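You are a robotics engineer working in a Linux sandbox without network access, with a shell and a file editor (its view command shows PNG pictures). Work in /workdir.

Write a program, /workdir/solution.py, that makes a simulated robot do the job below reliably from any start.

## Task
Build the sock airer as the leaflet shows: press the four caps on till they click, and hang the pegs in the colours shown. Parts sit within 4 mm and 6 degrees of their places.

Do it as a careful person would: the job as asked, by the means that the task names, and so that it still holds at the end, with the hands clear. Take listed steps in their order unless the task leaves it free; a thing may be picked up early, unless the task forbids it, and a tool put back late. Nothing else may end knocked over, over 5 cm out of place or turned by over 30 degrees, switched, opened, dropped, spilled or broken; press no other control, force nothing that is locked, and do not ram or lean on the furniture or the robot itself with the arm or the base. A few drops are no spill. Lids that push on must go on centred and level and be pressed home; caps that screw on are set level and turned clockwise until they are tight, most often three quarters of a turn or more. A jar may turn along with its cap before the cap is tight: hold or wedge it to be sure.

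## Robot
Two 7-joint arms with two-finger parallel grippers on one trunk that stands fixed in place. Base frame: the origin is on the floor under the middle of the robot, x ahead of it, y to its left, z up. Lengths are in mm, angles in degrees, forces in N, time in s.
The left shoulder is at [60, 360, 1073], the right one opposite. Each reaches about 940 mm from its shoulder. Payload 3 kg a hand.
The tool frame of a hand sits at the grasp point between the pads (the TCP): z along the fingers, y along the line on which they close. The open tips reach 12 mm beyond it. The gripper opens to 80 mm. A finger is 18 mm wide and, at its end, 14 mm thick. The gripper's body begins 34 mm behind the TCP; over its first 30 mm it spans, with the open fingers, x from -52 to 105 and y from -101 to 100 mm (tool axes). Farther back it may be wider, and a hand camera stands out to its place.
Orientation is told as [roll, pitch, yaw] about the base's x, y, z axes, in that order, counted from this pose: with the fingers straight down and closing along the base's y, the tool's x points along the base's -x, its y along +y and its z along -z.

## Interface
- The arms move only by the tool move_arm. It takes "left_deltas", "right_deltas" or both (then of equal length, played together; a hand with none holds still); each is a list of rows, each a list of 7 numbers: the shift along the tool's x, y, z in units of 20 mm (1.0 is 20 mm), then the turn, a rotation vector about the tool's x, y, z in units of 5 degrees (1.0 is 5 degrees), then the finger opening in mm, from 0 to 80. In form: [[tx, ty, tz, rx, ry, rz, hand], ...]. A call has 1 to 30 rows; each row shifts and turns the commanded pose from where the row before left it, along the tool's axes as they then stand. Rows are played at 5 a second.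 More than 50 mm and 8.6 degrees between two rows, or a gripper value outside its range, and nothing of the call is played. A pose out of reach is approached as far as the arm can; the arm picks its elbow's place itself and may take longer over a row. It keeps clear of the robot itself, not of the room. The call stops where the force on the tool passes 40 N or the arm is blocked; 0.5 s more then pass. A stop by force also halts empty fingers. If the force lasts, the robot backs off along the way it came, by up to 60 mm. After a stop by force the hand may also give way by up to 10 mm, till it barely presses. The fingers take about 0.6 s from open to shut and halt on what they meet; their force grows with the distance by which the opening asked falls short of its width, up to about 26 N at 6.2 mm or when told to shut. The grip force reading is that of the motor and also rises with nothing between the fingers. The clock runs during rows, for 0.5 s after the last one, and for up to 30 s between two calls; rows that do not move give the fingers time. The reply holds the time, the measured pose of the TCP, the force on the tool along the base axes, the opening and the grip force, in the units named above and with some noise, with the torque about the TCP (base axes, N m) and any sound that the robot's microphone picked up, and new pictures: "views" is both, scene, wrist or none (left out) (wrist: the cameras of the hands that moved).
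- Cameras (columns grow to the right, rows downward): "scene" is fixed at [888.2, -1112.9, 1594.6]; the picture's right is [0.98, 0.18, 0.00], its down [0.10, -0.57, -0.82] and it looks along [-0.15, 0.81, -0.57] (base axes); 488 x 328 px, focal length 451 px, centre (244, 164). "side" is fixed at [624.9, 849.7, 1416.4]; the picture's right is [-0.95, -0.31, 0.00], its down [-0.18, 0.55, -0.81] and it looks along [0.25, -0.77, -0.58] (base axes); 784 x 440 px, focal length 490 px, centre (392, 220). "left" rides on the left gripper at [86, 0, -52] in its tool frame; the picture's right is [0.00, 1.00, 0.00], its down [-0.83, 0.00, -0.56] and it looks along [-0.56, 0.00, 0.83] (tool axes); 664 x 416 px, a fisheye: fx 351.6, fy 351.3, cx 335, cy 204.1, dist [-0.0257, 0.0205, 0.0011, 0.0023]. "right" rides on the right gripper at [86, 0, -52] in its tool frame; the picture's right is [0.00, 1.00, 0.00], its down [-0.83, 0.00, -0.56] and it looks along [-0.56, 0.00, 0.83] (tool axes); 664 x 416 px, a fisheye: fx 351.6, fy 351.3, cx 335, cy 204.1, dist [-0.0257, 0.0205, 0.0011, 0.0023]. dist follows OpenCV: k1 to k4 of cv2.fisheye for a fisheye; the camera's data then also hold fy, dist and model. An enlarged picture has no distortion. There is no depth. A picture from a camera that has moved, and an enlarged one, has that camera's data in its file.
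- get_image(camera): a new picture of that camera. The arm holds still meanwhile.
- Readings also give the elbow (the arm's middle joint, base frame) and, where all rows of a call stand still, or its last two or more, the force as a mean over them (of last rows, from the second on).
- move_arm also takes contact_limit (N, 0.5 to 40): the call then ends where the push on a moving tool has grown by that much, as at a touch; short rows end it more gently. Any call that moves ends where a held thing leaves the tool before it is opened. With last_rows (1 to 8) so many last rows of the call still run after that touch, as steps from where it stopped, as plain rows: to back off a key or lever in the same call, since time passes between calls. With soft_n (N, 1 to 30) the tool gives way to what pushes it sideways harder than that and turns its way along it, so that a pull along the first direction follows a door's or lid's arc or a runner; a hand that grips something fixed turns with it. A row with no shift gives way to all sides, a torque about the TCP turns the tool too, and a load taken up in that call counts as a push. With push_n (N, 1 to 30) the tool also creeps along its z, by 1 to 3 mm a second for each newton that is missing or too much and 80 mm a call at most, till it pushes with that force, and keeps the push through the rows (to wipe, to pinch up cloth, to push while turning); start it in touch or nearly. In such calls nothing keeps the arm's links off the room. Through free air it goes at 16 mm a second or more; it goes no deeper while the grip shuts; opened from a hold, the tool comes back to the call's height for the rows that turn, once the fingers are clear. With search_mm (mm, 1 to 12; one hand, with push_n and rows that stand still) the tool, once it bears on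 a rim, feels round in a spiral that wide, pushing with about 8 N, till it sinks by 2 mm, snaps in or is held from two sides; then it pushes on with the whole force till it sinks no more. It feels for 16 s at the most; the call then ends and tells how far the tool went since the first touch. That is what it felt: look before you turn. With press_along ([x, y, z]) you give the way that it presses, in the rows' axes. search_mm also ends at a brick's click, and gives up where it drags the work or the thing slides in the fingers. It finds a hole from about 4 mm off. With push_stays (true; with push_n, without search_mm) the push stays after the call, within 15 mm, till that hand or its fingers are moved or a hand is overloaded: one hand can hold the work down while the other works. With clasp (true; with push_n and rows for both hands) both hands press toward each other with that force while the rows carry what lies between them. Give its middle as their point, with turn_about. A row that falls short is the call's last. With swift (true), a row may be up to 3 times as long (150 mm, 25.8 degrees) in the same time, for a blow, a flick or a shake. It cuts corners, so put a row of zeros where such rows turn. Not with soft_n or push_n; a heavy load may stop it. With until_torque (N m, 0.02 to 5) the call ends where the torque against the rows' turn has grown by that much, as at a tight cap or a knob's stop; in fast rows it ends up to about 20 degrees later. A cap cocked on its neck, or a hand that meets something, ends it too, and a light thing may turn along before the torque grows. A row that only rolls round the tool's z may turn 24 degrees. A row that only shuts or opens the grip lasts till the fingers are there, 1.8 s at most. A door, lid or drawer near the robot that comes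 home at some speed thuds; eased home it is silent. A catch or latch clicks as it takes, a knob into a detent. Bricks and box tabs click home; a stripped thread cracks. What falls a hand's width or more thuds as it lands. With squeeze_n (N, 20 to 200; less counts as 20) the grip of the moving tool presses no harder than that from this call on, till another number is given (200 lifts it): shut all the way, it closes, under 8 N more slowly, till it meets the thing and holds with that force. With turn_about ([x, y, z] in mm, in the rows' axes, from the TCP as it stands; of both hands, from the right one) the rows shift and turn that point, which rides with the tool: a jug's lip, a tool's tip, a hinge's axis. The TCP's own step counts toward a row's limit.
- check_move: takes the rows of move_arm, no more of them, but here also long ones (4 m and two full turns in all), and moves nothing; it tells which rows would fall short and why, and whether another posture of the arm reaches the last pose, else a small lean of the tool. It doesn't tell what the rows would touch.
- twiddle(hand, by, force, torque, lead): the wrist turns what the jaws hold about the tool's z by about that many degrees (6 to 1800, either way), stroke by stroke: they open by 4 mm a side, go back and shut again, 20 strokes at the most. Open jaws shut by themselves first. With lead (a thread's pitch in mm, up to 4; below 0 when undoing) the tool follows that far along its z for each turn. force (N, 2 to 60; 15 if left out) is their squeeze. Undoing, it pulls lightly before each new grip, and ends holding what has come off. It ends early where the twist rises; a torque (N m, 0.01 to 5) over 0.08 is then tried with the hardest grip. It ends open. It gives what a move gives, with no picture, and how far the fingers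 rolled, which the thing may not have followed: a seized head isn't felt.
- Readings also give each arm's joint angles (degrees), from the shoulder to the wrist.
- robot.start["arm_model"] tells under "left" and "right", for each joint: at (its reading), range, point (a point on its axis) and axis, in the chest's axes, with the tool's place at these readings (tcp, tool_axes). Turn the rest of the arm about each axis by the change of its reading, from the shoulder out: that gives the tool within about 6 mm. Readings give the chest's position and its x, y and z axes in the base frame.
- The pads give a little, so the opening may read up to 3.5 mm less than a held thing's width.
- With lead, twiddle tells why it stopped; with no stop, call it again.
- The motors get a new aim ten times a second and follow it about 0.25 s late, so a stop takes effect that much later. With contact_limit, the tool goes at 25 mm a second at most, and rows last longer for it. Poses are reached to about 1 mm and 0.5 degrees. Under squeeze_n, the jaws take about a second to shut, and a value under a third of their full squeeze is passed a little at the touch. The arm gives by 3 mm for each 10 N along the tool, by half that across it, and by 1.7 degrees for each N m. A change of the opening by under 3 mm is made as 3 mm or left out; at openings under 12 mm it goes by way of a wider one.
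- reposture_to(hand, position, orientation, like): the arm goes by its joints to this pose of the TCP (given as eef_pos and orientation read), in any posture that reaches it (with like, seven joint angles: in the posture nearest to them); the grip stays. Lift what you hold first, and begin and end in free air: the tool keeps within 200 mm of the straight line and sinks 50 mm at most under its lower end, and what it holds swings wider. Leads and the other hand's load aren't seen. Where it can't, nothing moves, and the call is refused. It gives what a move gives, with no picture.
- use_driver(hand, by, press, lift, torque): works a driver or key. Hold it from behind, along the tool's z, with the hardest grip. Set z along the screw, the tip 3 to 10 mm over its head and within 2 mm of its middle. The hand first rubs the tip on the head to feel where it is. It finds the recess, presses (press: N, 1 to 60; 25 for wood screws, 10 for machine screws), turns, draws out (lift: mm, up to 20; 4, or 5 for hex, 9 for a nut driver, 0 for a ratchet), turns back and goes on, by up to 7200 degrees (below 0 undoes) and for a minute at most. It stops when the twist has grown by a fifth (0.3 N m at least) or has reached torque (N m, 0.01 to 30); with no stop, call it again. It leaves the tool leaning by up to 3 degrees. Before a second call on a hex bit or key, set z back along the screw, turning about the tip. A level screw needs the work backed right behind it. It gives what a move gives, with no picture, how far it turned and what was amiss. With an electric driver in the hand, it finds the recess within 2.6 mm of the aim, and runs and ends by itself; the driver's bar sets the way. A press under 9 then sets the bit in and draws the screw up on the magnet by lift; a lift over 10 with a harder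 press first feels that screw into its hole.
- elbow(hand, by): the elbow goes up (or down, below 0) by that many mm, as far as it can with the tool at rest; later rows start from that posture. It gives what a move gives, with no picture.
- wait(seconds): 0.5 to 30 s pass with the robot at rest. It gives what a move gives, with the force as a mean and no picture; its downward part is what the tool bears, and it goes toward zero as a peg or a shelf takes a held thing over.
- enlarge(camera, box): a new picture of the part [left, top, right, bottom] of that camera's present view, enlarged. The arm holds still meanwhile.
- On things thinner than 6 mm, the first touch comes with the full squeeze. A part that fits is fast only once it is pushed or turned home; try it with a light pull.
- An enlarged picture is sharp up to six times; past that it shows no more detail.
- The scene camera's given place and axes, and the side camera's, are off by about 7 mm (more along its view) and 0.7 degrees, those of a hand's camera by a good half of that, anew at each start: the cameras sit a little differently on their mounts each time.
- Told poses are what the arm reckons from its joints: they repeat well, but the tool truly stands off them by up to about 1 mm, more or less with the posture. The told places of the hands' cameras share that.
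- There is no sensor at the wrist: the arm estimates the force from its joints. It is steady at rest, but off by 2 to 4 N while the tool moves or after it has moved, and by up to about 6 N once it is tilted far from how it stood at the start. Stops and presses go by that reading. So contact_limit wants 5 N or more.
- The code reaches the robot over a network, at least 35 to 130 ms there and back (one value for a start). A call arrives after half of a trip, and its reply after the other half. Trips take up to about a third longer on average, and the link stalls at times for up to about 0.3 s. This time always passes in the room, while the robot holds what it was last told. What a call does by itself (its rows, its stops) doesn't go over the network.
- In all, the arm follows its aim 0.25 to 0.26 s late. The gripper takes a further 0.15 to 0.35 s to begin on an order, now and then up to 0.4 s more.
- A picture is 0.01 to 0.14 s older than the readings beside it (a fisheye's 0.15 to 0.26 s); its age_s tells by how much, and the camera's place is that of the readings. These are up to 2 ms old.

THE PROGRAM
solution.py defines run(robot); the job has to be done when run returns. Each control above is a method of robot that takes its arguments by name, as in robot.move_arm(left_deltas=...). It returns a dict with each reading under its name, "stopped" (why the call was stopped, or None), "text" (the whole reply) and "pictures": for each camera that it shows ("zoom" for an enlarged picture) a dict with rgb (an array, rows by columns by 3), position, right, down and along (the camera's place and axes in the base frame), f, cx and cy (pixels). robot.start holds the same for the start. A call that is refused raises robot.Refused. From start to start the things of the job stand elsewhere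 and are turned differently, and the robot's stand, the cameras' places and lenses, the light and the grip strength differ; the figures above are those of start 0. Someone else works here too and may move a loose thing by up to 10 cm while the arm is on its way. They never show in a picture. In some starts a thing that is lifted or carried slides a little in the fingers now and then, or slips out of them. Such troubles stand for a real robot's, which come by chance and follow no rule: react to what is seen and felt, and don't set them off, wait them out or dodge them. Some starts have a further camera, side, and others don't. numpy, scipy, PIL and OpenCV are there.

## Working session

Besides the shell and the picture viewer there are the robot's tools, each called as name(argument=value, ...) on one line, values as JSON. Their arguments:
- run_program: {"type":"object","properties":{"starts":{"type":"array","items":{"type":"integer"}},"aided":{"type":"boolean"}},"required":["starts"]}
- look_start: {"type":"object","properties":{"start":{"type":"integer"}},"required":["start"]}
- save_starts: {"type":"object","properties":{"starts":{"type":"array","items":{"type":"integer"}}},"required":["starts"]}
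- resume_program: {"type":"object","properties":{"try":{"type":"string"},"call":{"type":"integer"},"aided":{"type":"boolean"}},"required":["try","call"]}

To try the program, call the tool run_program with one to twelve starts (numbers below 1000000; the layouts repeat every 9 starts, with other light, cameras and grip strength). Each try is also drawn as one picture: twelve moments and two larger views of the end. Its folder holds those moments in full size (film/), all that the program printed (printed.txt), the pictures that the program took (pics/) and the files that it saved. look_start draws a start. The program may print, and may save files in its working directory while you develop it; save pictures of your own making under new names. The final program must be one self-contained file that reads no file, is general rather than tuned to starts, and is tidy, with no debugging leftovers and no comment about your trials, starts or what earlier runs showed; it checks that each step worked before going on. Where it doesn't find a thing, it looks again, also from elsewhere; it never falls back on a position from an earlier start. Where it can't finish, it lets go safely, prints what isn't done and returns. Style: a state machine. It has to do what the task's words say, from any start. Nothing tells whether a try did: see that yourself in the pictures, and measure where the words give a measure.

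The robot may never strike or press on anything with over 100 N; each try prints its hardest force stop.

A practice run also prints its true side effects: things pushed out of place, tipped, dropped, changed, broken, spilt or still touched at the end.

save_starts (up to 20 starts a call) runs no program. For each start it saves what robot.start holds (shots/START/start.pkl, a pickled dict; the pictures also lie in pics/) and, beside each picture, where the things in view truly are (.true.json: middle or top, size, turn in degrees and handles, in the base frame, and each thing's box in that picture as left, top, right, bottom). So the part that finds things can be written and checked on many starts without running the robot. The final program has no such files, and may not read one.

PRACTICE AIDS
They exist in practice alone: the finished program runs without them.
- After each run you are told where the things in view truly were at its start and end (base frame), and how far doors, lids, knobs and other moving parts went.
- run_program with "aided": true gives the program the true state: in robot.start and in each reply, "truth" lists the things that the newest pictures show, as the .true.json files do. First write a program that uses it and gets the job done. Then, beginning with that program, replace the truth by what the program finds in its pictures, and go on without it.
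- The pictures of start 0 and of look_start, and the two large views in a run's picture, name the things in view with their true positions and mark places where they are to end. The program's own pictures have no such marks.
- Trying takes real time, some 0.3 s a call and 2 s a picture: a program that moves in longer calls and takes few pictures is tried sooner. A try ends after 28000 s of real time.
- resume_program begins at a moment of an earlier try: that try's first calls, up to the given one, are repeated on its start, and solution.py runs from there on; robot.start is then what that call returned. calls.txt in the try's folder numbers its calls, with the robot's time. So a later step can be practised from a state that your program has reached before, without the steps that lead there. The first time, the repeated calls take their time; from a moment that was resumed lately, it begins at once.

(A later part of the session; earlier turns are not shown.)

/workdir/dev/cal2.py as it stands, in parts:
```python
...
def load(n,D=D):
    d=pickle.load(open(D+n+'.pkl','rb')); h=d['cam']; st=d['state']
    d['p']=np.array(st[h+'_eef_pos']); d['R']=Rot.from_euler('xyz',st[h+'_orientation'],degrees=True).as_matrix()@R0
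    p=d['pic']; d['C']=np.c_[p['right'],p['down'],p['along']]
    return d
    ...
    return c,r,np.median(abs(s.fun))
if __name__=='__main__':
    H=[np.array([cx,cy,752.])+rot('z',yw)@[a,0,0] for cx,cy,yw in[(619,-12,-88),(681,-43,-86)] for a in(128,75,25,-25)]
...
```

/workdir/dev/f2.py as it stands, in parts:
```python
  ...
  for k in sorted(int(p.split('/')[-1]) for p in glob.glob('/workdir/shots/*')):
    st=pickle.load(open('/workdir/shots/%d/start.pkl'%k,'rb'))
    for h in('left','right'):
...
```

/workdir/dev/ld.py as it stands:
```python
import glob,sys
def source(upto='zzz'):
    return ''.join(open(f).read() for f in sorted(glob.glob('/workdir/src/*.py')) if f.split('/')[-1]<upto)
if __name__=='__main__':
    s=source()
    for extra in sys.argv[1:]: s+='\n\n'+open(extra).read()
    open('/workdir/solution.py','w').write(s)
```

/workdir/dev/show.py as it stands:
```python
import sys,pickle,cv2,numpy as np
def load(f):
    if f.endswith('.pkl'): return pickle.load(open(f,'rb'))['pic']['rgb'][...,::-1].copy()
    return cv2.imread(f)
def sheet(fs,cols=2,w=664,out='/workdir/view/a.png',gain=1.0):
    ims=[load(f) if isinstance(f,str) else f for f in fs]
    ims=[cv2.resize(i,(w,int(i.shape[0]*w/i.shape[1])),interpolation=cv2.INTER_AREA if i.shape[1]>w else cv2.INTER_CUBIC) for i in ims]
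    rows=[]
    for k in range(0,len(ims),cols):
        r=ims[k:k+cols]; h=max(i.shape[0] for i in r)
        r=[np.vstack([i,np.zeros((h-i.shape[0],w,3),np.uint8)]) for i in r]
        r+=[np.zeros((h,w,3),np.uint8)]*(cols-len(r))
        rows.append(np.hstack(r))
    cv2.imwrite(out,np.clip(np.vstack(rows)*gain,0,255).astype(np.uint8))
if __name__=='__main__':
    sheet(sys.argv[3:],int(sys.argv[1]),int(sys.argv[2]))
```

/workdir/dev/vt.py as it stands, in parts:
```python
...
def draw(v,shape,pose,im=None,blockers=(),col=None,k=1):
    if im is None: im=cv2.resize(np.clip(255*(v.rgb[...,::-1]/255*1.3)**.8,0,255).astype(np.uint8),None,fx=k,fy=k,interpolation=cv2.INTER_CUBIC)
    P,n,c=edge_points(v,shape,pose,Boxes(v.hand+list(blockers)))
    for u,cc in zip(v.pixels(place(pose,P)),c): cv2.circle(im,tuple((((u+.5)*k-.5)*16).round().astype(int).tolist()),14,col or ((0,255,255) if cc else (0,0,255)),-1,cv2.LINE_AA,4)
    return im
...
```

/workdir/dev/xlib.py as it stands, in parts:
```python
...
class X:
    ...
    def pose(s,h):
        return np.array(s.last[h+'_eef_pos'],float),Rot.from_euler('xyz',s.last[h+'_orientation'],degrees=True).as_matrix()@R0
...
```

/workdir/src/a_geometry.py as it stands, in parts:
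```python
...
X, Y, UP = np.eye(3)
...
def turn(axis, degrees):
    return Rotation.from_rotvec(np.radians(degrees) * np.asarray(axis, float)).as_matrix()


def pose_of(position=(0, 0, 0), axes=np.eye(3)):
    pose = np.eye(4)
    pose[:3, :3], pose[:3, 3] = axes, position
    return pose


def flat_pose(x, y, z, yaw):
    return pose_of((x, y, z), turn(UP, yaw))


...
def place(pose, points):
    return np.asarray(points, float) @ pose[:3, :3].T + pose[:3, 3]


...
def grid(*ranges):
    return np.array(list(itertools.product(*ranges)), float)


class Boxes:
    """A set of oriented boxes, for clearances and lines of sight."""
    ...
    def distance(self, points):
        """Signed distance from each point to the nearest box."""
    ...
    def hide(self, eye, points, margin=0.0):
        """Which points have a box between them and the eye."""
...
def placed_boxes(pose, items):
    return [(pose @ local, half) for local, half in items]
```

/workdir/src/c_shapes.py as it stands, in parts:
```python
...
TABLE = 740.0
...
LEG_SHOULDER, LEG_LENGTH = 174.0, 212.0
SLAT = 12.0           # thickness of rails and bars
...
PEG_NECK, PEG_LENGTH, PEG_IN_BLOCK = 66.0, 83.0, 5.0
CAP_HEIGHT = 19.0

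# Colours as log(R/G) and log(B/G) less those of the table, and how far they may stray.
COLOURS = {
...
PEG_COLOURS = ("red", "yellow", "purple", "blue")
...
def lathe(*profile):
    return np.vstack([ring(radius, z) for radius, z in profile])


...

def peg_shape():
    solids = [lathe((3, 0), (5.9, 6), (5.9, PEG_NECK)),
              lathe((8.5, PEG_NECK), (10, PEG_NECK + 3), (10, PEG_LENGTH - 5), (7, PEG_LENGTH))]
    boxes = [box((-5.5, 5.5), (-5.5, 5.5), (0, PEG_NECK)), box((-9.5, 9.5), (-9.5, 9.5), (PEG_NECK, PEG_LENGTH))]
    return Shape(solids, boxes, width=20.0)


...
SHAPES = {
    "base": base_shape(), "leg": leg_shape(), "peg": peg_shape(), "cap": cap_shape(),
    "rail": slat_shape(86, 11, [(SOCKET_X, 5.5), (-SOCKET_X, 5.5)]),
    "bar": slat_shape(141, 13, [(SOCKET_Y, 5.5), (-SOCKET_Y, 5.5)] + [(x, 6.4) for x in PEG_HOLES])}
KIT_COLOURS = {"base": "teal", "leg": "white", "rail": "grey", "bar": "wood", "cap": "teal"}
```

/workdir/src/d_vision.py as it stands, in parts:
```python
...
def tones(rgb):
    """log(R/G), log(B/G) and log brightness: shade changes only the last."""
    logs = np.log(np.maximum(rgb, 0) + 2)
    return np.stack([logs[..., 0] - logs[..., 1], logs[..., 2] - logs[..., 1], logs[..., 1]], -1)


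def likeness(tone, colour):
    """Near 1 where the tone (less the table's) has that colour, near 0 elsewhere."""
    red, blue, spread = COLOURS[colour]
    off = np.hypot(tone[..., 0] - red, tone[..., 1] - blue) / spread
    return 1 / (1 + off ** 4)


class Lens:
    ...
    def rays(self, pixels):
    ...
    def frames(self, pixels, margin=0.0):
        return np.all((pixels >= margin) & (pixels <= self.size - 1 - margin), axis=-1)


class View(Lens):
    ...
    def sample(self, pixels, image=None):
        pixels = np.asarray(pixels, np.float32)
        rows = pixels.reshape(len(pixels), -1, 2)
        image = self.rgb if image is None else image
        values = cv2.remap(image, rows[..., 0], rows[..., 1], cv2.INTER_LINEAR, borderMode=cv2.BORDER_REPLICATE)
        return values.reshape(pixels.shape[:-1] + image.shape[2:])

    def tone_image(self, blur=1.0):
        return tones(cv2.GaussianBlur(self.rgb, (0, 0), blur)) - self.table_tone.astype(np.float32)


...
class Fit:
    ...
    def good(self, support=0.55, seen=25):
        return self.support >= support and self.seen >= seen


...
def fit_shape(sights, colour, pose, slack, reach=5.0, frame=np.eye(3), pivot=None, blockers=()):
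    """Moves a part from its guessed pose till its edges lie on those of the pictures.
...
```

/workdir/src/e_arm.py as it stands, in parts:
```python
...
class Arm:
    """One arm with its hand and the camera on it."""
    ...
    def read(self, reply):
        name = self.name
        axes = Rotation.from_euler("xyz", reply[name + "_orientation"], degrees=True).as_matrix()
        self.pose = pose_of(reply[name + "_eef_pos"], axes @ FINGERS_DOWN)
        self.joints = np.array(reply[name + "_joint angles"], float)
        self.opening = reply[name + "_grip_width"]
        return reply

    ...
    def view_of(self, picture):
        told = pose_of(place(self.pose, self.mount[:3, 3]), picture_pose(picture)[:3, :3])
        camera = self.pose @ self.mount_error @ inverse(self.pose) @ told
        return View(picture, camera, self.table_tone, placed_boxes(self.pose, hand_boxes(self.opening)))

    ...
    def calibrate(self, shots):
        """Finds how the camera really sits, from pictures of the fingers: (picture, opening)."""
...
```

run_program(starts=[1,2,3,4,5,6,7,8,9], aided=true)

```text
start 1: the program crashed; ended at 2 s after 2 calls; force stops 0; side effects: none; picture: runs/008_start1/film.png
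truly, at the start (base frame, mm): teal airer base middle [848.0, 16.0, 758.0], turned -102.0 degrees; white airer leg middle [843.0, 221.0, 748.0], turned -87.0 degrees; white airer leg middle [830.0, 260.0, 748.0], turned -90.0 degrees; white airer leg middle [818.0, 305.0, 748.0], turned -86.0 degrees; white airer leg middle [825.0, 387.0, 748.0], turned -95.0 degrees; grey end rail middle [625.0, 284.0, 746.0], turned -2.0 degrees; wooden peg bar middle [640.0, -95.0, 746.0], turned -93.0 degrees; grey end rail middle [678.0, 301.0, 746.0], turned 0.0 degrees; wooden peg bar middle [687.0, 0.0, 746.0], turned -90.0 degrees; red dolly peg middle [875.0, -291.0, 786.0], turned -104.0 degrees; red dolly peg middle [818.0, -323.0, 786.0], turned -104.0 degrees; yellow dolly peg middle [839.0, -236.0, 786.0], turned -104.0 degrees; yellow dolly peg middle [854.0, -378.0, 786.0], turned -104.0 degrees; purple dolly peg middle [807.0, -367.0, 786.0], turned -104.0 degrees; purple dolly peg middle [886.0, -247.0, 786.0], turned -104.0 degrees; blue dolly peg middle [864.0, -335.0, 786.0], turned -104.0 degrees
truly, at the end (base frame, mm): teal airer base middle [848.0, 16.0, 758.0], turned -102.0 degrees; white airer leg middle [843.0, 221.0, 748.0], turned -87.0 degrees; white airer leg middle [830.0, 260.0, 748.0], turned -90.0 degrees; white airer leg middle [818.0, 305.0, 748.0], turned -86.0 degrees; white airer leg middle [825.0, 387.0, 748.0], turned -95.0 degrees; grey end rail middle [625.0, 284.0, 746.0], turned -2.0 degrees; wooden peg bar middle [640.0, -95.0, 746.0], turned -93.0 degrees; grey end rail middle [678.0, 301.0, 746.0], turned 0.0 degrees; wooden peg bar middle [687.0, 0.0, 746.0], turned -90.0 degrees; red dolly peg middle [875.0, -291.0,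 786.0], turned -104.0 degrees; red dolly peg middle [818.0, -323.0, 786.0], turned -104.0 degrees; yellow dolly peg middle [839.0, -236.0, 786.0], turned -104.0 degrees; yellow dolly peg middle [854.0, -378.0, 786.0], turned -104.0 degrees; purple dolly peg middle [807.0, -367.0, 786.0], turned -104.0 degrees; purple dolly peg middle [886.0, -247.0, 786.0], turned -104.0 degrees; blue dolly peg middle [864.0, -335.0, 786.0], turned -104.0 degrees
Traceback (most recent call last):
  File "solution.py", line 766, in run
    p=arm.snap(); out[name,k]=dict(pic=p,pose=arm.pose,opening=arm.opening,joints=arm.joints)
  File "solution.py", line 730, in snap
    return self.read(self.robot.get_image(camera=self.name))["pictures"][self.name]
           ~~~~~~~~~^^^^^^^^^^^^^^^^^^^^^^^^^^^^^^^^^^^^^^^^
  File "solution.py", line 669, in read
    axes = Rotation.from_euler("xyz", reply[name + "_orientation"], degrees=True).as_matrix()
                                      ~~~~~^^^^^^^^^^^^^^^^^^^^^^^
KeyError: 'left_orientation'

start 2: the program crashed; ended at 2 s after 2 calls; force stops 0; side effects: none; picture: runs/008_start2/film.png
truly, at the start (base frame, mm): teal airer base middle [852.0, -5.0, 758.0], turned -76.0 degrees; white airer leg middle [897.0, 195.0, 748.0], turned -89.0 degrees; white airer leg middle [872.0, 241.0, 748.0], turned -85.0 degrees; white airer leg middle [845.0, 289.0, 748.0], turned -93.0 degrees; white airer leg middle [840.0, 361.0, 748.0], turned -95.0 degrees; grey end rail middle [611.0, 296.0, 746.0], turned 6.0 degrees; wooden peg bar middle [636.0, -65.0, 746.0], turned -88.0 degrees; grey end rail middle [672.0, 313.0, 746.0], turned -7.0 degrees; wooden peg bar middle [688.0, 15.0, 746.0], turned -92.0 degrees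; red dolly peg middle [829.0, -309.0, 786.0], turned -88.0 degrees; red dolly peg middle [783.0, -356.0, 786.0], turned -88.0 degrees; yellow dolly peg middle [780.0, -266.0, 786.0], turned -88.0 degrees; yellow dolly peg middle [833.0, -399.0, 786.0], turned -88.0 degrees; purple dolly peg middle [785.0, -401.0, 786.0], turned -88.0 degrees; purple dolly peg middle [827.0, -264.0, 786.0], turned -88.0 degrees; blue dolly peg middle [831.0, -354.0, 786.0], turned -88.0 degrees
truly, at the end (base frame, mm): teal airer base middle [852.0, -5.0, 758.0], turned -76.0 degrees; white airer leg middle [897.0, 195.0, 748.0], turned -89.0 degrees; white airer leg middle [872.0, 241.0, 748.0], turned -85.0 degrees; white airer leg middle [845.0, 289.0, 748.0], turned -93.0 degrees; white airer leg middle [840.0, 361.0, 748.0], turned -95.0 degrees; grey end rail middle [611.0, 296.0, 746.0], turned 6.0 degrees; wooden peg bar middle [636.0, -65.0, 746.0], turned -88.0 degrees; grey end rail middle [672.0, 313.0, 746.0], turned -7.0 degrees; wooden peg bar middle [688.0, 15.0, 746.0], turned -92.0 degrees; red dolly peg middle [829.0, -309.0, 786.0], turned -88.0 degrees; red dolly peg middle [783.0, -356.0, 786.0], turned -88.0 degrees; yellow dolly peg middle [780.0, -266.0, 786.0], turned -88.0 degrees; yellow dolly peg middle [833.0, -399.0, 786.0], turned -88.0 degrees; purple dolly peg middle [785.0, -401.0, 786.0], turned -88.0 degrees; purple dolly peg middle [827.0, -264.0, 786.0], turned -88.0 degrees; blue dolly peg middle [831.0, -354.0, 786.0], turned -88.0 degrees
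Traceback (most recent call last):
  File "solution.py", line 766, in run
    p=arm.snap(); out[name,k]=dict(pic=p,pose=arm.pose,opening=arm.opening,joints=arm.joints)
  File "solution.py", line 730, in snap
    return self.read(self.robot.get_image(camera=self.name))["pictures"][self.name]
           ~~~~~~~~~^^^^^^^^^^^^^^^^^^^^^^^^^^^^^^^^^^^^^^^^
  File "solution.py", line 669, in read
    axes = Rotation.from_euler("xyz", reply[name + "_orientation"], degrees=True).as_matrix()
                                      ~~~~~^^^^^^^^^^^^^^^^^^^^^^^
KeyError: 'left_orientation'

start 3: the program crashed; ended at 2 s after 2 calls; force stops 0; side effects: none; picture: runs/008_start3/film.png
truly, at the start (base frame, mm): teal airer base middle [829.0, -2.0, 758.0], turned -85.0 degrees; white airer leg middle [825.0, 223.0, 748.0], turned -93.0 degrees; white airer leg middle [830.0, 260.0, 748.0], turned -90.0 degrees; white airer leg middle [829.0, 313.0, 748.0], turned -88.0 degrees; white airer leg middle [816.0, 371.0, 748.0], turned -94.0 degrees; grey end rail middle [626.0, 325.0, 746.0], turned 1.0 degrees; wooden peg bar middle [635.0, 42.0, 746.0], turned -89.0 degrees; grey end rail middle [667.0, 307.0, 746.0], turned 1.0 degrees; wooden peg bar middle [688.0, -51.0, 746.0], turned -89.0 degrees; red dolly peg middle [846.0, -318.0, 786.0], turned -61.0 degrees; red dolly peg middle [826.0, -381.0, 786.0], turned -61.0 degrees; yellow dolly peg middle [783.0, -302.0, 786.0], turned -61.0 degrees; yellow dolly peg middle [889.0, -397.0, 786.0], turned -61.0 degrees; purple dolly peg middle [847.0, -420.0, 786.0], turned -61.0 degrees; purple dolly peg middle [825.0, -279.0, 786.0], turned -61.0 degrees; blue dolly peg middle [868.0, -358.0,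 786.0], turned -61.0 degrees
truly, at the end (base frame, mm): teal airer base middle [829.0, -2.0, 758.0], turned -85.0 degrees; white airer leg middle [825.0, 223.0, 748.0], turned -93.0 degrees; white airer leg middle [830.0, 260.0, 748.0], turned -90.0 degrees; white airer leg middle [829.0, 313.0, 748.0], turned -88.0 degrees; white airer leg middle [816.0, 371.0, 748.0], turned -94.0 degrees; grey end rail middle [626.0, 325.0, 746.0], turned 1.0 degrees; wooden peg bar middle [635.0, 42.0, 746.0], turned -89.0 degrees; grey end rail middle [667.0, 307.0, 746.0], turned 1.0 degrees; wooden peg bar middle [688.0, -51.0, 746.0], turned -89.0 degrees; red dolly peg middle [846.0, -318.0, 786.0], turned -61.0 degrees; red dolly peg middle [826.0, -381.0, 786.0], turned -61.0 degrees; yellow dolly peg middle [783.0, -302.0, 786.0], turned -61.0 degrees; yellow dolly peg middle [889.0, -397.0, 786.0], turned -61.0 degrees; purple dolly peg middle [847.0, -420.0, 786.0], turned -61.0 degrees; purple dolly peg middle [825.0, -279.0, 786.0], turned -61.0 degrees; blue dolly peg middle [868.0, -358.0, 786.0], turned -61.0 degrees
Traceback (most recent call last):
  File "solution.py", line 766, in run
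    p=arm.snap(); out[name,k]=dict(pic=p,pose=arm.pose,opening=arm.opening,joints=arm.joints)
  File "solution.py", line 730, in snap
    return self.read(self.robot.get_image(camera=self.name))["pictures"][self.name]
           ~~~~~~~~~^^^^^^^^^^^^^^^^^^^^^^^^^^^^^^^^^^^^^^^^
  File "solution.py", line 669, in read
    axes = Rotation.from_euler("xyz", reply[name + "_orientation"], degrees=True).as_matrix()
                                      ~~~~~^^^^^^^^^^^^^^^^^^^^^^^
KeyError: 'left_orientation'

start 4: the program crashed; ended at 2 s after 2 calls; force stops 0; side effects: none; picture: runs/008_start4/film.png
truly, at the start (base frame, mm): teal airer base middle [848.0, 2.0, 758.0], turned -74.0 degrees; white airer leg middle [851.0, 219.0, 748.0], turned -96.0 degrees; white airer leg middle [849.0, 263.0, 748.0], turned -90.0 degrees; white airer leg middle [849.0, 296.0, 748.0], turned -90.0 degrees; white airer leg middle [857.0, 367.0, 748.0], turned -76.0 degrees; grey end rail middle [617.0, 312.0, 746.0], turned 12.0 degrees; wooden peg bar middle [627.0, 16.0, 746.0], turned -98.0 degrees; grey end rail middle [687.0, 285.0, 746.0], turned 9.0 degrees; wooden peg bar middle [687.0, 0.0, 746.0], turned -90.0 degrees; red dolly peg middle [824.0, -250.0, 786.0], turned -88.0 degrees; red dolly peg middle [778.0, -297.0, 786.0], turned -88.0 degrees; yellow dolly peg middle [774.0, -207.0, 786.0], turned -88.0 degrees; yellow dolly peg middle [828.0, -340.0, 786.0], turned -88.0 degrees; purple dolly peg middle [780.0, -342.0, 786.0], turned -88.0 degrees; purple dolly peg middle [822.0, -205.0, 786.0], turned -88.0 degrees; blue dolly peg middle [826.0, -295.0, 786.0], turned -88.0 degrees
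truly, at the end (base frame, mm): teal airer base middle [848.0, 2.0, 758.0], turned -74.0 degrees; white airer leg middle [851.0, 219.0, 748.0], turned -96.0 degrees; white airer leg middle [849.0, 263.0, 748.0], turned -90.0 degrees; white airer leg middle [849.0, 296.0, 748.0], turned -90.0 degrees; white airer leg middle [857.0, 367.0, 748.0], turned -76.0 degrees; grey end rail middle [617.0, 312.0, 746.0], turned 12.0 degrees; wooden peg bar middle [627.0, 16.0, 746.0], turned -98.0 degrees; grey end rail middle [687.0, 285.0, 746.0], turned 9.0 degrees; wooden peg bar middle [687.0, 0.0, 746.0], turned -90.0 degrees; red dolly peg middle [824.0, -250.0, 786.0], turned -88.0 degrees; red dolly peg middle [778.0, -297.0, 786.0], turned -88.0 degrees; yellow dolly peg middle [774.0, -207.0, 786.0], turned -88.0 degrees; yellow dolly peg middle [828.0, -340.0, 786.0], turned -88.0 degrees; purple dolly peg middle [780.0, -342.0, 786.0], turned -88.0 degrees; purple dolly peg middle [822.0, -205.0, 786.0], turned -88.0 degrees; blue dolly peg middle [826.0, -295.0, 786.0], turned -88.0 degrees
Traceback (most recent call last):
  File "solution.py", line 766, in run
    p=arm.snap(); out[name,k]=dict(pic=p,pose=arm.pose,opening=arm.opening,joints=arm.joints)
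  File "solution.py", line 730, in snap
    return self.read(self.robot.get_image(camera=self.name))["pictures"][self.name]
           ~~~~~~~~~^^^^^^^^^^^^^^^^^^^^^^^^^^^^^^^^^^^^^^^^
  File "solution.py", line 669, in read
    axes = Rotation.from_euler("xyz", reply[name + "_orientation"], degrees=True).as_matrix()
                                      ~~~~~^^^^^^^^^^^^^^^^^^^^^^^
KeyError: 'left_orientation'

start 5: the program crashed; ended at 2 s after 2 calls; force stops 0; side effects: none; picture: runs/008_start5/film.png
truly, at the start (base frame, mm): teal airer base middle [846.0, 7.0, 758.0], turned -78.0 degrees; white airer leg middle [816.0, 223.0, 748.0], turned -92.0 degrees; white airer leg middle [851.0, 262.0, 748.0], turned -89.0 degrees; white airer leg middle [832.0, 311.0, 748.0], turned -90.0 degrees; white airer leg middle [862.0, 380.0, 748.0], turned -83.0 degrees; grey end rail middle [624.0, 307.0, 746.0], turned 2.0 degrees; wooden peg bar middle [624.0, -94.0, 746.0], turned -89.0 degrees; grey end rail middle [672.0, 281.0, 746.0], turned 2.0 degrees; wooden peg bar middle [675.0, -75.0, 746.0], turned -91.0 degrees; red dolly peg middle [873.0, -307.0, 786.0], turned -116.0 degrees; red dolly peg middle [810.0, -327.0, 786.0], turned -116.0 degrees; yellow dolly peg middle [849.0, -245.0, 786.0], turned -116.0 degrees; yellow dolly peg middle [834.0, -388.0, 786.0], turned -116.0 degrees; purple dolly peg middle [791.0, -367.0, 786.0], turned -116.0 degrees; purple dolly peg middle [893.0, -266.0, 786.0], turned -116.0 degrees; blue dolly peg middle [854.0, -347.0, 786.0], turned -116.0 degrees
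truly, at the end (base frame, mm): teal airer base middle [846.0, 7.0, 758.0], turned -78.0 degrees; white airer leg middle [816.0, 223.0, 748.0], turned -92.0 degrees; white airer leg middle [851.0, 262.0, 748.0], turned -89.0 degrees; white airer leg middle [832.0, 311.0, 748.0], turned -90.0 degrees; white airer leg middle [862.0, 380.0, 748.0], turned -83.0 degrees; grey end rail middle [624.0, 307.0, 746.0], turned 2.0 degrees; wooden peg bar middle [624.0, -94.0, 746.0], turned -89.0 degrees; grey end rail middle [672.0, 281.0, 746.0], turned 2.0 degrees; wooden peg bar middle [675.0, -75.0, 746.0], turned -91.0 degrees; red dolly peg middle [873.0, -307.0, 786.0], turned -116.0 degrees; red dolly peg middle [810.0, -327.0, 786.0], turned -116.0 degrees; yellow dolly peg middle [849.0, -245.0, 786.0], turned -116.0 degrees; yellow dolly peg middle [834.0, -388.0, 786.0], turned -116.0 degrees; purple dolly peg middle [791.0, -367.0, 786.0], turned -116.0 degrees; purple dolly peg middle [893.0, -266.0, 786.0], turned -116.0 degrees; blue dolly peg middle [854.0, -347.0, 786.0], turned -116.0 degrees
Traceback (most recent call last):
  File "solution.py", line 766, in run
    p=arm.snap(); out[name,k]=dict(pic=p,pose=arm.pose,opening=arm.opening,joints=arm.joints)
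  File "solution.py", line 730, in snap
    return self.read(self.robot.get_image(camera=self.name))["pictures"][self.name]
           ~~~~~~~~~^^^^^^^^^^^^^^^^^^^^^^^^^^^^^^^^^^^^^^^^
  File "solution.py", line 669, in read
    axes = Rotation.from_euler("xyz", reply[name + "_orientation"], degrees=True).as_matrix()
                                      ~~~~~^^^^^^^^^^^^^^^^^^^^^^^
KeyError: 'left_orientation'

start 6: the program crashed; ended at 2 s after 2 calls; force stops 0; side effects: none; picture: runs/008_start6/film.png
truly, at the start (base frame, mm): teal airer base middle [855.0, -8.0, 758.0], turned -98.0 degrees; white airer leg middle [832.0, 205.0, 748.0], turned -86.0 degrees; white airer leg middle [865.0, 274.0, 748.0], turned -92.0 degrees; white airer leg middle [817.0, 316.0, 748.0], turned -86.0 degrees; white airer leg middle [823.0, 387.0, 748.0], turned -101.0 degrees; grey end rail middle [608.0, 270.0, 746.0], turned 2.0 degrees; wooden peg bar middle [638.0, 21.0, 746.0], turned -93.0 degrees; grey end rail middle [675.0, 301.0, 746.0], turned -2.0 degrees; wooden peg bar middle [693.0, -7.0, 746.0], turned -88.0 degrees; red dolly peg middle [850.0, -312.0, 786.0], turned -109.0 degrees; red dolly peg middle [789.0, -338.0, 786.0], turned -109.0 degrees; yellow dolly peg middle [819.0, -253.0, 786.0], turned -109.0 degrees; yellow dolly peg middle [820.0, -397.0, 786.0], turned -109.0 degrees; purple dolly peg middle [774.0, -381.0, 786.0], turned -109.0 degrees; purple dolly peg middle [865.0, -269.0, 786.0], turned -109.0 degrees; blue dolly peg middle [835.0, -354.0, 786.0], turned -109.0 degrees
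truly, at the end (base frame, mm): teal airer base middle [855.0, -8.0, 758.0], turned -98.0 degrees; white airer leg middle [832.0, 205.0, 748.0], turned -86.0 degrees; white airer leg middle [865.0, 274.0, 748.0], turned -92.0 degrees; white airer leg middle [817.0, 316.0, 748.0], turned -86.0 degrees; white airer leg middle [823.0, 387.0, 748.0], turned -101.0 degrees; grey end rail middle [608.0, 270.0, 746.0], turned 2.0 degrees; wooden peg bar middle [638.0, 21.0, 746.0], turned -93.0 degrees; grey end rail middle [675.0, 301.0, 746.0], turned -2.0 degrees; wooden peg bar middle [693.0, -7.0, 746.0], turned -88.0 degrees; red dolly peg middle [850.0, -312.0, 786.0], turned -109.0 degrees; red dolly peg middle [789.0, -338.0, 786.0], turned -109.0 degrees; yellow dolly peg middle [819.0, -253.0, 786.0], turned -109.0 degrees; yellow dolly peg middle [820.0, -397.0, 786.0], turned -109.0 degrees; purple dolly peg middle [774.0, -381.0, 786.0], turned -109.0 degrees; purple dolly peg middle [865.0, -269.0, 786.0], turned -109.0 degrees; blue dolly peg middle [835.0, -354.0, 786.0], turned -109.0 degrees
Traceback (most recent call last):
  File "solution.py", line 766, in run
    p=arm.snap(); out[name,k]=dict(pic=p,pose=arm.pose,opening=arm.opening,joints=arm.joints)
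  File "solution.py", line 730, in snap
    return self.read(self.robot.get_image(camera=self.name))["pictures"][self.name]
           ~~~~~~~~~^^^^^^^^^^^^^^^^^^^^^^^^^^^^^^^^^^^^^^^^
  File "solution.py", line 669, in read
    axes = Rotation.from_euler("xyz", reply[name + "_orientation"], degrees=True).as_matrix()
                                      ~~~~~^^^^^^^^^^^^^^^^^^^^^^^
KeyError: 'left_orientation'

start 7: the program crashed; ended at 2 s after 2 calls; force stops 0; side effects: none; picture: runs/008_start7/film.png
truly, at the start (base frame, mm): teal airer base middle [855.0, -3.0, 758.0], turned -81.0 degrees; white airer leg middle [847.0, 194.0, 748.0], turned -87.0 degrees; white airer leg middle [856.0, 263.0, 748.0], turned -97.0 degrees; white airer leg middle [846.0, 312.0, 748.0], turned -87.0 degrees; white airer leg middle [824.0, 386.0, 748.0], turned -83.0 degrees; grey end rail middle [604.0, 259.0, 746.0], turned 4.0 degrees; wooden peg bar middle [617.0, -67.0, 746.0], turned -88.0 degrees; grey end rail middle [667.0, 292.0, 746.0], turned -5.0 degrees; wooden peg bar middle [703.0, 44.0, 746.0], turned -89.0 degrees; red dolly peg middle [818.0, -323.0, 786.0], turned -91.0 degrees; red dolly peg middle [770.0, -368.0, 786.0], turned -91.0 degrees; yellow dolly peg middle [771.0, -278.0, 786.0], turned -91.0 degrees; yellow dolly peg middle [817.0, -413.0, 786.0], turned -91.0 degrees; purple dolly peg middle [769.0, -413.0, 786.0], turned -91.0 degrees; purple dolly peg middle [819.0, -278.0, 786.0], turned -91.0 degrees; blue dolly peg middle [818.0, -368.0, 786.0], turned -91.0 degrees
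truly, at the end (base frame, mm): teal airer base middle [855.0, -3.0, 758.0], turned -81.0 degrees; white airer leg middle [847.0, 194.0, 748.0], turned -87.0 degrees; white airer leg middle [856.0, 263.0, 748.0], turned -97.0 degrees; white airer leg middle [846.0, 312.0, 748.0], turned -87.0 degrees; white airer leg middle [824.0, 386.0, 748.0], turned -83.0 degrees; grey end rail middle [604.0, 259.0, 746.0], turned 4.0 degrees; wooden peg bar middle [617.0, -67.0, 746.0], turned -88.0 degrees; grey end rail middle [667.0, 292.0, 746.0], turned -5.0 degrees; wooden peg bar middle [703.0, 44.0, 746.0], turned -89.0 degrees; red dolly peg middle [818.0, -323.0, 786.0], turned -91.0 degrees; red dolly peg middle [770.0, -368.0, 786.0], turned -91.0 degrees; yellow dolly peg middle [771.0, -278.0, 786.0], turned -91.0 degrees; yellow dolly peg middle [817.0, -413.0, 786.0], turned -91.0 degrees; purple dolly peg middle [769.0, -413.0, 786.0], turned -91.0 degrees; purple dolly peg middle [819.0, -278.0, 786.0], turned -91.0 degrees; blue dolly peg middle [818.0, -368.0, 786.0], turned -91.0 degrees
Traceback (most recent call last):
  File "solution.py", line 766, in run
    p=arm.snap(); out[name,k]=dict(pic=p,pose=arm.pose,opening=arm.opening,joints=arm.joints)
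  File "solution.py", line 730, in snap
    return self.read(self.robot.get_image(camera=self.name))["pictures"][self.name]
           ~~~~~~~~~^^^^^^^^^^^^^^^^^^^^^^^^^^^^^^^^^^^^^^^^
  File "solution.py", line 669, in read
    axes = Rotation.from_euler("xyz", reply[name + "_orientation"], degrees=True).as_matrix()
                                      ~~~~~^^^^^^^^^^^^^^^^^^^^^^^
KeyError: 'left_orientation'

start 8: the program crashed; ended at 2 s after 2 calls; force stops 0; side effects: none; picture: runs/008_start8/film.png
truly, at the start (base frame, mm): teal airer base middle [857.0, 19.0, 758.0], turned -77.0 degrees; white airer leg middle [830.0, 210.0, 748.0], turned -90.0 degrees; white airer leg middle [814.0, 272.0, 748.0], turned -89.0 degrees; white airer leg middle [821.0, 322.0, 748.0], turned -93.0 degrees; white airer leg middle [822.0, 394.0, 748.0], turned -85.0 degrees; grey end rail middle [624.0, 257.0, 746.0], turned -2.0 degrees; wooden peg bar middle [633.0, -105.0, 746.0], turned -89.0 degrees; grey end rail middle [667.0, 275.0, 746.0], turned -2.0 degrees; wooden peg bar middle [681.0, -27.0, 746.0], turned -88.0 degrees; red dolly peg middle [833.0, -236.0, 786.0], turned -83.0 degrees; red dolly peg middle [791.0, -286.0, 786.0], turned -83.0 degrees; yellow dolly peg middle [780.0, -197.0, 786.0], turned -83.0 degrees; yellow dolly peg middle [844.0, -325.0, 786.0], turned -83.0 degrees; purple dolly peg middle [797.0, -331.0, 786.0], turned -83.0 degrees; purple dolly peg middle [828.0, -191.0, 786.0], turned -83.0 degrees; blue dolly peg middle [839.0, -281.0, 786.0], turned -83.0 degrees
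truly, at the end (base frame, mm): teal airer base middle [857.0, 19.0, 758.0], turned -77.0 degrees; white airer leg middle [830.0, 210.0, 748.0], turned -90.0 degrees; white airer leg middle [814.0, 272.0, 748.0], turned -89.0 degrees; white airer leg middle [821.0, 322.0, 748.0], turned -93.0 degrees; white airer leg middle [822.0, 394.0, 748.0], turned -85.0 degrees; grey end rail middle [624.0, 257.0, 746.0], turned -2.0 degrees; wooden peg bar middle [633.0, -105.0, 746.0], turned -89.0 degrees; grey end rail middle [667.0, 275.0, 746.0], turned -2.0 degrees; wooden peg bar middle [681.0, -27.0, 746.0], turned -88.0 degrees; red dolly peg middle [833.0, -236.0, 786.0], turned -83.0 degrees; red dolly peg middle [791.0, -286.0, 786.0], turned -83.0 degrees; yellow dolly peg middle [780.0, -197.0, 786.0], turned -83.0 degrees; yellow dolly peg middle [844.0, -325.0, 786.0], turned -83.0 degrees; purple dolly peg middle [797.0, -331.0, 786.0], turned -83.0 degrees; purple dolly peg middle [828.0, -191.0, 786.0], turned -83.0 degrees; blue dolly peg middle [839.0, -281.0, 786.0], turned -83.0 degrees
Traceback (most recent call last):
  File "solution.py", line 766, in run
    p=arm.snap(); out[name,k]=dict(pic=p,pose=arm.pose,opening=arm.opening,joints=arm.joints)
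  File "solution.py", line 730, in snap
    return self.read(self.robot.get_image(camera=self.name))["pictures"][self.name]
           ~~~~~~~~~^^^^^^^^^^^^^^^^^^^^^^^^^^^^^^^^^^^^^^^^
  File "solution.py", line 669, in read
    axes = Rotation.from_euler("xyz", reply[name + "_orientation"], degrees=True).as_matrix()
                                      ~~~~~^^^^^^^^^^^^^^^^^^^^^^^
KeyError: 'left_orientation'

start 9: the program crashed; ended at 2 s after 2 calls; force stops 0; side effects: none; picture: runs/008_start9/film.png
truly, at the start (base frame, mm): teal airer base middle [836.0, 13.0, 758.0], turned -97.0 degrees; white airer leg middle [852.0, 216.0, 748.0], turned -84.0 degrees; white airer leg middle [830.0, 269.0, 748.0], turned -87.0 degrees; white airer leg middle [830.0, 310.0, 748.0], turned -90.0 degrees; white airer leg middle [849.0, 354.0, 748.0], turned -84.0 degrees; grey end rail middle [624.0, 291.0, 746.0], turned 3.0 degrees; wooden peg bar middle [619.0, -12.0, 746.0], turned -88.0 degrees; grey end rail middle [682.0, 244.0, 746.0], turned -7.0 degrees; wooden peg bar middle [681.0, -43.0, 746.0], turned -86.0 degrees; red dolly peg middle [826.0, -248.0, 786.0], turned -76.0 degrees; red dolly peg middle [790.0, -303.0, 786.0], turned -76.0 degrees; yellow dolly peg middle [769.0, -216.0, 786.0], turned -76.0 degrees; yellow dolly peg middle [848.0, -336.0, 786.0], turned -76.0 degrees; purple dolly peg middle [801.0, -347.0, 786.0], turned -76.0 degrees; purple dolly peg middle [816.0, -205.0, 786.0], turned -76.0 degrees; blue dolly peg middle [837.0, -292.0, 786.0], turned -76.0 degrees
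truly, at the end (base frame, mm): teal airer base middle [836.0, 13.0, 758.0], turned -97.0 degrees; white airer leg middle [852.0, 216.0, 748.0], turned -84.0 degrees; white airer leg middle [830.0, 269.0, 748.0], turned -87.0 degrees; white airer leg middle [830.0, 310.0, 748.0], turned -90.0 degrees; white airer leg middle [849.0, 354.0, 748.0], turned -84.0 degrees; grey end rail middle [624.0, 291.0, 746.0], turned 3.0 degrees; wooden peg bar middle [619.0, -12.0, 746.0], turned -88.0 degrees; grey end rail middle [682.0, 244.0, 746.0], turned -7.0 degrees; wooden peg bar middle [681.0, -43.0, 746.0], turned -86.0 degrees; red dolly peg middle [826.0, -248.0, 786.0], turned -76.0 degrees; red dolly peg middle [790.0, -303.0, 786.0], turned -76.0 degrees; yellow dolly peg middle [769.0, -216.0, 786.0], turned -76.0 degrees; yellow dolly peg middle [848.0, -336.0, 786.0], turned -76.0 degrees; purple dolly peg middle [801.0, -347.0, 786.0], turned -76.0 degrees; purple dolly peg middle [816.0, -205.0, 786.0], turned -76.0 degrees; blue dolly peg middle [837.0, -292.0, 786.0], turned -76.0 degrees
Traceback (most recent call last):
  File "solution.py", line 766, in run
    p=arm.snap(); out[name,k]=dict(pic=p,pose=arm.pose,opening=arm.opening,joints=arm.joints)
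  File "solution.py", line 730, in snap
    return self.read(self.robot.get_image(camera=self.name))["pictures"][self.name]
           ~~~~~~~~~^^^^^^^^^^^^^^^^^^^^^^^^^^^^^^^^^^^^^^^^
  File "solution.py", line 669, in read
    axes = Rotation.from_euler("xyz", reply[name + "_orientation"], degrees=True).as_matrix()
                                      ~~~~~^^^^^^^^^^^^^^^^^^^^^^^
KeyError: 'left_orientation'
```

```bash
ls /workdir/runs
```

```text
002_start0
003_start0
004_start0
005_start0
006_start0
007_start0
008_start1
008_start2
008_start3
008_start4
008_start5
008_start6
008_start7
008_start8
008_start9
```

```bash
cd /workdir; rm -rf runs/008_*; sed -i 's/return self.read(self.robot.get_image(camera=self.name))\["pictures"\]/return self.robot.get_image(camera=self.name)["pictures"]/' src/e_arm.py
cat >> src/c_shapes.py <<'EOF'

# How a part can rest on a level surface: its pose above that surface.
ON_ITS_SIDE = turn(Y, -90)
RESTING = {
    "base": [np.eye(4)], "rail": [pose_of(SLAT / 2 * UP)], "bar": [pose_of(SLAT / 2 * UP)],
    "leg": [pose_of((LEG_LENGTH / 2, 0, 8), ON_ITS_SIDE)],
    "cap": [np.eye(4), pose_of((CAP_HEIGHT / 2, 0, 10), ON_ITS_SIDE), pose_of(CAP_HEIGHT * UP, turn(Y, 180))],
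    "peg": [pose_of(PEG_IN_BLOCK * UP), pose_of((PEG_LENGTH / 2, 0, 5.5), turn(Y, -86.3))]}


@dataclass(eq=False)
class Part:
    kind: str
    colour: str
    pose: np.ndarray

    @property
    def shape(self):
        return SHAPES[self.kind]

    @property
    def centre(self):
        return place(self.pose, self.shape.centre)

    @property
    def boxes(self):
        return placed_boxes(self.pose, self.shape.boxes)

    @property
    def skin(self):
        return place(self.pose, self.shape.skin)

    @property
    def upright(self):
        return self.pose[2, 2] > 0.9
EOF
cat > src/f_finding.py <<'EOF'

# --------------------------------------------------------------------------
# Finding the parts on the table
# --------------------------------------------------------------------------

CELL = 2.5
MAP_CORNER = np.array([470.0, -720.0])
MAP_SIZE = (264, 576)
MAP_CELLS = MAP_CORNER + CELL * np.moveaxis(np.indices(MAP_SIZE), 0, -1)
FLAT = (10, 10, 0.01, 0.01, 0.01, 6)       # the freedom of a part that lies on the table
UPRIGHT = (10, 10, 0.01, 0.01, 0.01, 0.01)


def cells_of(points):
    """The map's row and column under each point."""
    cells = np.rint((np.asarray(points)[..., :2] - MAP_CORNER) / CELL).astype(int)
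    return tuple(np.moveaxis(np.clip(cells, 0, np.subtract(MAP_SIZE, 1)), -1, 0))


def shown(view, blockers):
    """The pixels of a view in which neither the hand nor one of these boxes stands."""
    columns, rows = np.meshgrid(*[np.arange(2, n, 4) for n in view.size])
    ends = view.eye + 2000 * view.rays(np.c_[columns.ravel(), rows.ravel()])
    hidden = Boxes(view.hand + list(blockers)).hide(view.eye, ends, 1.5).reshape(rows.shape)
    return cv2.resize(1.0 - hidden.astype(np.float32), tuple(view.size.tolist()))


class TableMap:
    """The table as seen from straight above, put together from several views."""

    def __init__(self, views, blockers=()):
        self.views, self.blockers = views, list(blockers)
        self.images = [np.dstack([view.tone_image(0.7), shown(view, blockers)]) for view in views]
        self.levels = {}

    def level(self, z):
        """For each view, the tones on this level and how much its word counts there."""
        if z not in self.levels:
            points = np.dstack([MAP_CELLS, np.full(MAP_SIZE, z)])
            self.levels[z] = []
            for view, image in zip(self.views, self.images):
                pixels = view.pixels(points)
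                values = view.sample(pixels, image)
                steepness = (view.eye[2] - z) / np.sum((points - view.eye) ** 2, axis=-1) * 400
                weight = (values[..., 3] > 0.9) * view.frames(pixels, 1) * steepness ** 3
                self.levels[z].append((values[..., :3], weight.astype(np.float32)))
        return self.levels[z]

    def weight(self, z=TABLE):
        return sum(weight for _, weight in self.level(z))

    def colour(self, name, z):
        return sum(likeness(tone, name) * weight for tone, weight in self.level(z)) / (self.weight(z) + 1e-9)

    def guesses(self, kind, colour, resting, count):
        """The poses at which the part's footprint best covers its colour."""
        corners = place(resting, SHAPES[kind].corners)
        standing = kind == "peg" and resting[2, 2] > 0.9
        level = TABLE + (corners[:, 2].max() - 8 if standing else min(corners[:, 2].max() * 0.6, 10))
        picture = self.colour(colour, round(level)).astype(np.float32)
        reach = int(np.linalg.norm(corners[:, :2], axis=1).max() / CELL) + 7
        is_round = kind in ("cap", "peg") and abs(resting[2, 2]) > 0.9
        yaws = [0] if is_round else np.arange(-90, 90, min(30, 180 / round(reach / 1.4)))
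        scores = []
        for yaw in yaws:
            hull = cv2.convexHull(np.rint(16 * (corners @ turn(UP, yaw).T / CELL + reach)[:, 1::-1]).astype(np.int32))
            inside = cv2.fillConvexPoly(np.zeros((2 * reach + 1,) * 2, np.uint8), hull, 1, shift=4)
            away, depth = (cv2.distanceTransform(mask, cv2.DIST_L2, 3) for mask in (1 - inside, inside))
            core, fringe = depth > 1.2, (away > 1.5) & (away < 4.5)
            scores.append(cv2.filter2D(picture, -1, core / core.sum() - fringe / fringe.sum(), borderType=0))
        best, which = np.max(scores, axis=0), np.argmax(scores, axis=0)
        peaks = np.argwhere((best == cv2.dilate(best, np.ones((9, 9), np.uint8))) & (best > 0.2))
        peaks = sorted(map(tuple, peaks), key=lambda cell: -best[cell])[:count]
        ends = (0,) if is_round or kind in ("base", "rail", "bar") else (0, 180)
        return [flat_pose(*MAP_CELLS[cell], TABLE, yaws[which[cell]] + end) @ resting for cell in peaks for end in ends]

    def find(self, kind, colour, count):
        """Parts of this kind with their fits; false ones may still be among them."""
        found = []
        for resting in RESTING[kind]:
            for guess in self.guesses(kind, colour, resting, count + 3):
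                part = Part(kind, colour, guess)
                views = sorted(self.views, key=lambda view: np.linalg.norm(view.eye - part.centre))
                fit = refit(part, views[:3], 7.0, self.blockers)
                part.pose = fit.pose
                found.append((part, fit))
        return found


def refit(part, views, reach, blockers=()):
    """Fits a part that rests on the table or stands in the peg block."""
    slack = UPRIGHT if part.kind in ("cap", "peg") and abs(part.pose[2, 2]) > 0.9 else FLAT
    shape = PEG_ABOVE_BLOCK if part.kind == "peg" and part.upright else part.shape
    return fit_shape([(view, shape) for view in views], part.colour, part.pose, slack, reach, blockers=blockers)


def overlap(a, b):
    """The larger share of either part that lies in the other."""
    return max(np.mean(Boxes(p.boxes).distance(q.skin) < 3) for p, q in ((a, b), (b, a)))


def distinct(found):
    """The best supported parts that do not take up each other's room."""
    kept = []
    for part, fit in sorted(found, key=lambda item: -item[1].support):
        if fit.good(0.55, 8) and all(overlap(part, other) < 0.3 for other, _ in kept):
            kept.append((part, fit))
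    return kept
EOF
python3 - <<'EOF'
s=open('/workdir/src/c_shapes.py').read()
s=s.replace('''KIT_COLOURS =''','''PEG_ABOVE_BLOCK = peg_shape(BLOCK_HEIGHT - PEG_IN_BLOCK)
KIT_COLOURS =''').replace('''def peg_shape():
    solids = [lathe((3, 0), (5.9, 6), (5.9, PEG_NECK)),''','''def peg_shape(sunk=0.0):
    tip = ((5.9, sunk),) if sunk else ((3, 0), (5.9, 6))
    solids = [lathe(*tip, (5.9, PEG_NECK)),''').replace("CAP_HEIGHT = 19.0\n","CAP_HEIGHT = 19.0\nBLOCK_HEIGHT = 34.0\n")
open('/workdir/src/c_shapes.py','w').write(s)
EOF
cat > dev/d1.py <<'EOF'
exec(open('vt.py').read())
import json,time,glob
class FakeRobot:
    def __init__(s,st): s.start=st
def views_of(k):
    st=pickle.load(open('/workdir/shots/%d/start.pkl'%k,'rb')); V=[]
    for h in('left','right'):
        a=Arm(FakeRobot(st),h); a.calibrate([(a.picture,a.opening)]); v=a.view_of(a.picture)
        P=np.c_[grid(np.arange(600,960,8),np.arange(-550,550,8)),np.zeros(45*138)+TABLE]; px=v.pixels(P); ok=v.frames(px)&~Boxes(v.hand).hide(v.eye,P,2)
        t=tones(v.sample(px[ok])); m=np.median(t,0)
        for _ in range(3): m=np.median(t[np.linalg.norm(t[:,:2]-m[:2],axis=1)<.15],0)
        v.table_tone=m; V.append(v)
    T={}
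    for f in glob.glob('/workdir/shots/%d/pics/*.true.json'%k):
        for t in json.load(open(f))['things']: T[tuple(t['centre'])]=t
    return V,list(T.values())
if __name__=='__main__':
  ims=[]
  for k in map(int,sys.argv[1:]):
    V,T=views_of(k); t0=time.time(); M=TableMap(V); F=[]
    for kind,n in(('base',1),('leg',4),('rail',2),('bar',2),('cap',4)): F+=M.find(kind,KIT_COLOURS[kind],n)
    for c in PEG_COLOURS: F+=M.find('peg',c,2)
    K=distinct(F); print('start',k,'%.1fs'%(time.time()-t0),len(F))
    o=[]
    for p,f in sorted(K,key=lambda i:i[0].kind):
        d=min((np.linalg.norm(np.array(t['centre'])-p.centre) for t in T if p.kind in t['name'].split()[-1]),default=99)
        o.append('%s%s %.2f/%d %s'%(p.kind,'' if p.upright or p.kind=='leg' else '*',f.support,f.seen,'%.1f'%d if d<20 else p.centre[:2].round()))
    print(' | '.join(o))
    for v in V:
        im=None
        for p,f in K: im=draw(v,p.shape,p.pose,im,k=2)
        ims.append(im)
  sheet(ims,2,1000)
EOF
cd dev; python3 d1.py 0 3
```

```text
start 0 4.1s 97
bar 0.80/780 2.8 | bar 0.77/790 2.5 | cap 1.00/8 [ 714. -407.] | cap* 1.00/16 [ 658. -285.] | cap* 1.00/17 [ 651. -235.] | cap* 1.00/15 [ 694. -323.] | cap* 0.75/8 [ 715. -408.] | cap* 0.69/16 [ 659. -285.] | leg 0.76/33 [ 759. -711.] | leg 0.66/61 2.9 | peg 1.00/25 7.6 | peg 0.96/26 [ 774. -256.] | peg 0.92/25 7.2 | peg 0.85/27 6.3 | peg 0.81/26 7.4 | peg 0.77/26 7.7 | peg 0.69/26 6.6 | peg 0.64/25 7.8 | rail 0.82/267 2.3 | rail 0.61/342 2.6
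start 3 4.0s 99
bar 0.66/774 1.4 | bar 0.59/766 1.8 | cap 0.94/16 [ 633. -182.] | cap 0.80/15 [ 652. -329.] | cap 0.80/15 [ 700. -223.] | cap 0.71/14 [ 696. -326.] | leg 0.75/53 1.4 | leg 0.63/75 1.5 | leg 0.60/73 1.9 | leg 0.60/40 [561. 243.] | peg 0.83/24 2.5 | peg 0.79/24 2.3 | peg 0.76/17 5.9 | peg 0.65/23 [ 804. -344.] | rail 0.94/193 1.5 | rail 0.83/219 2.1
```

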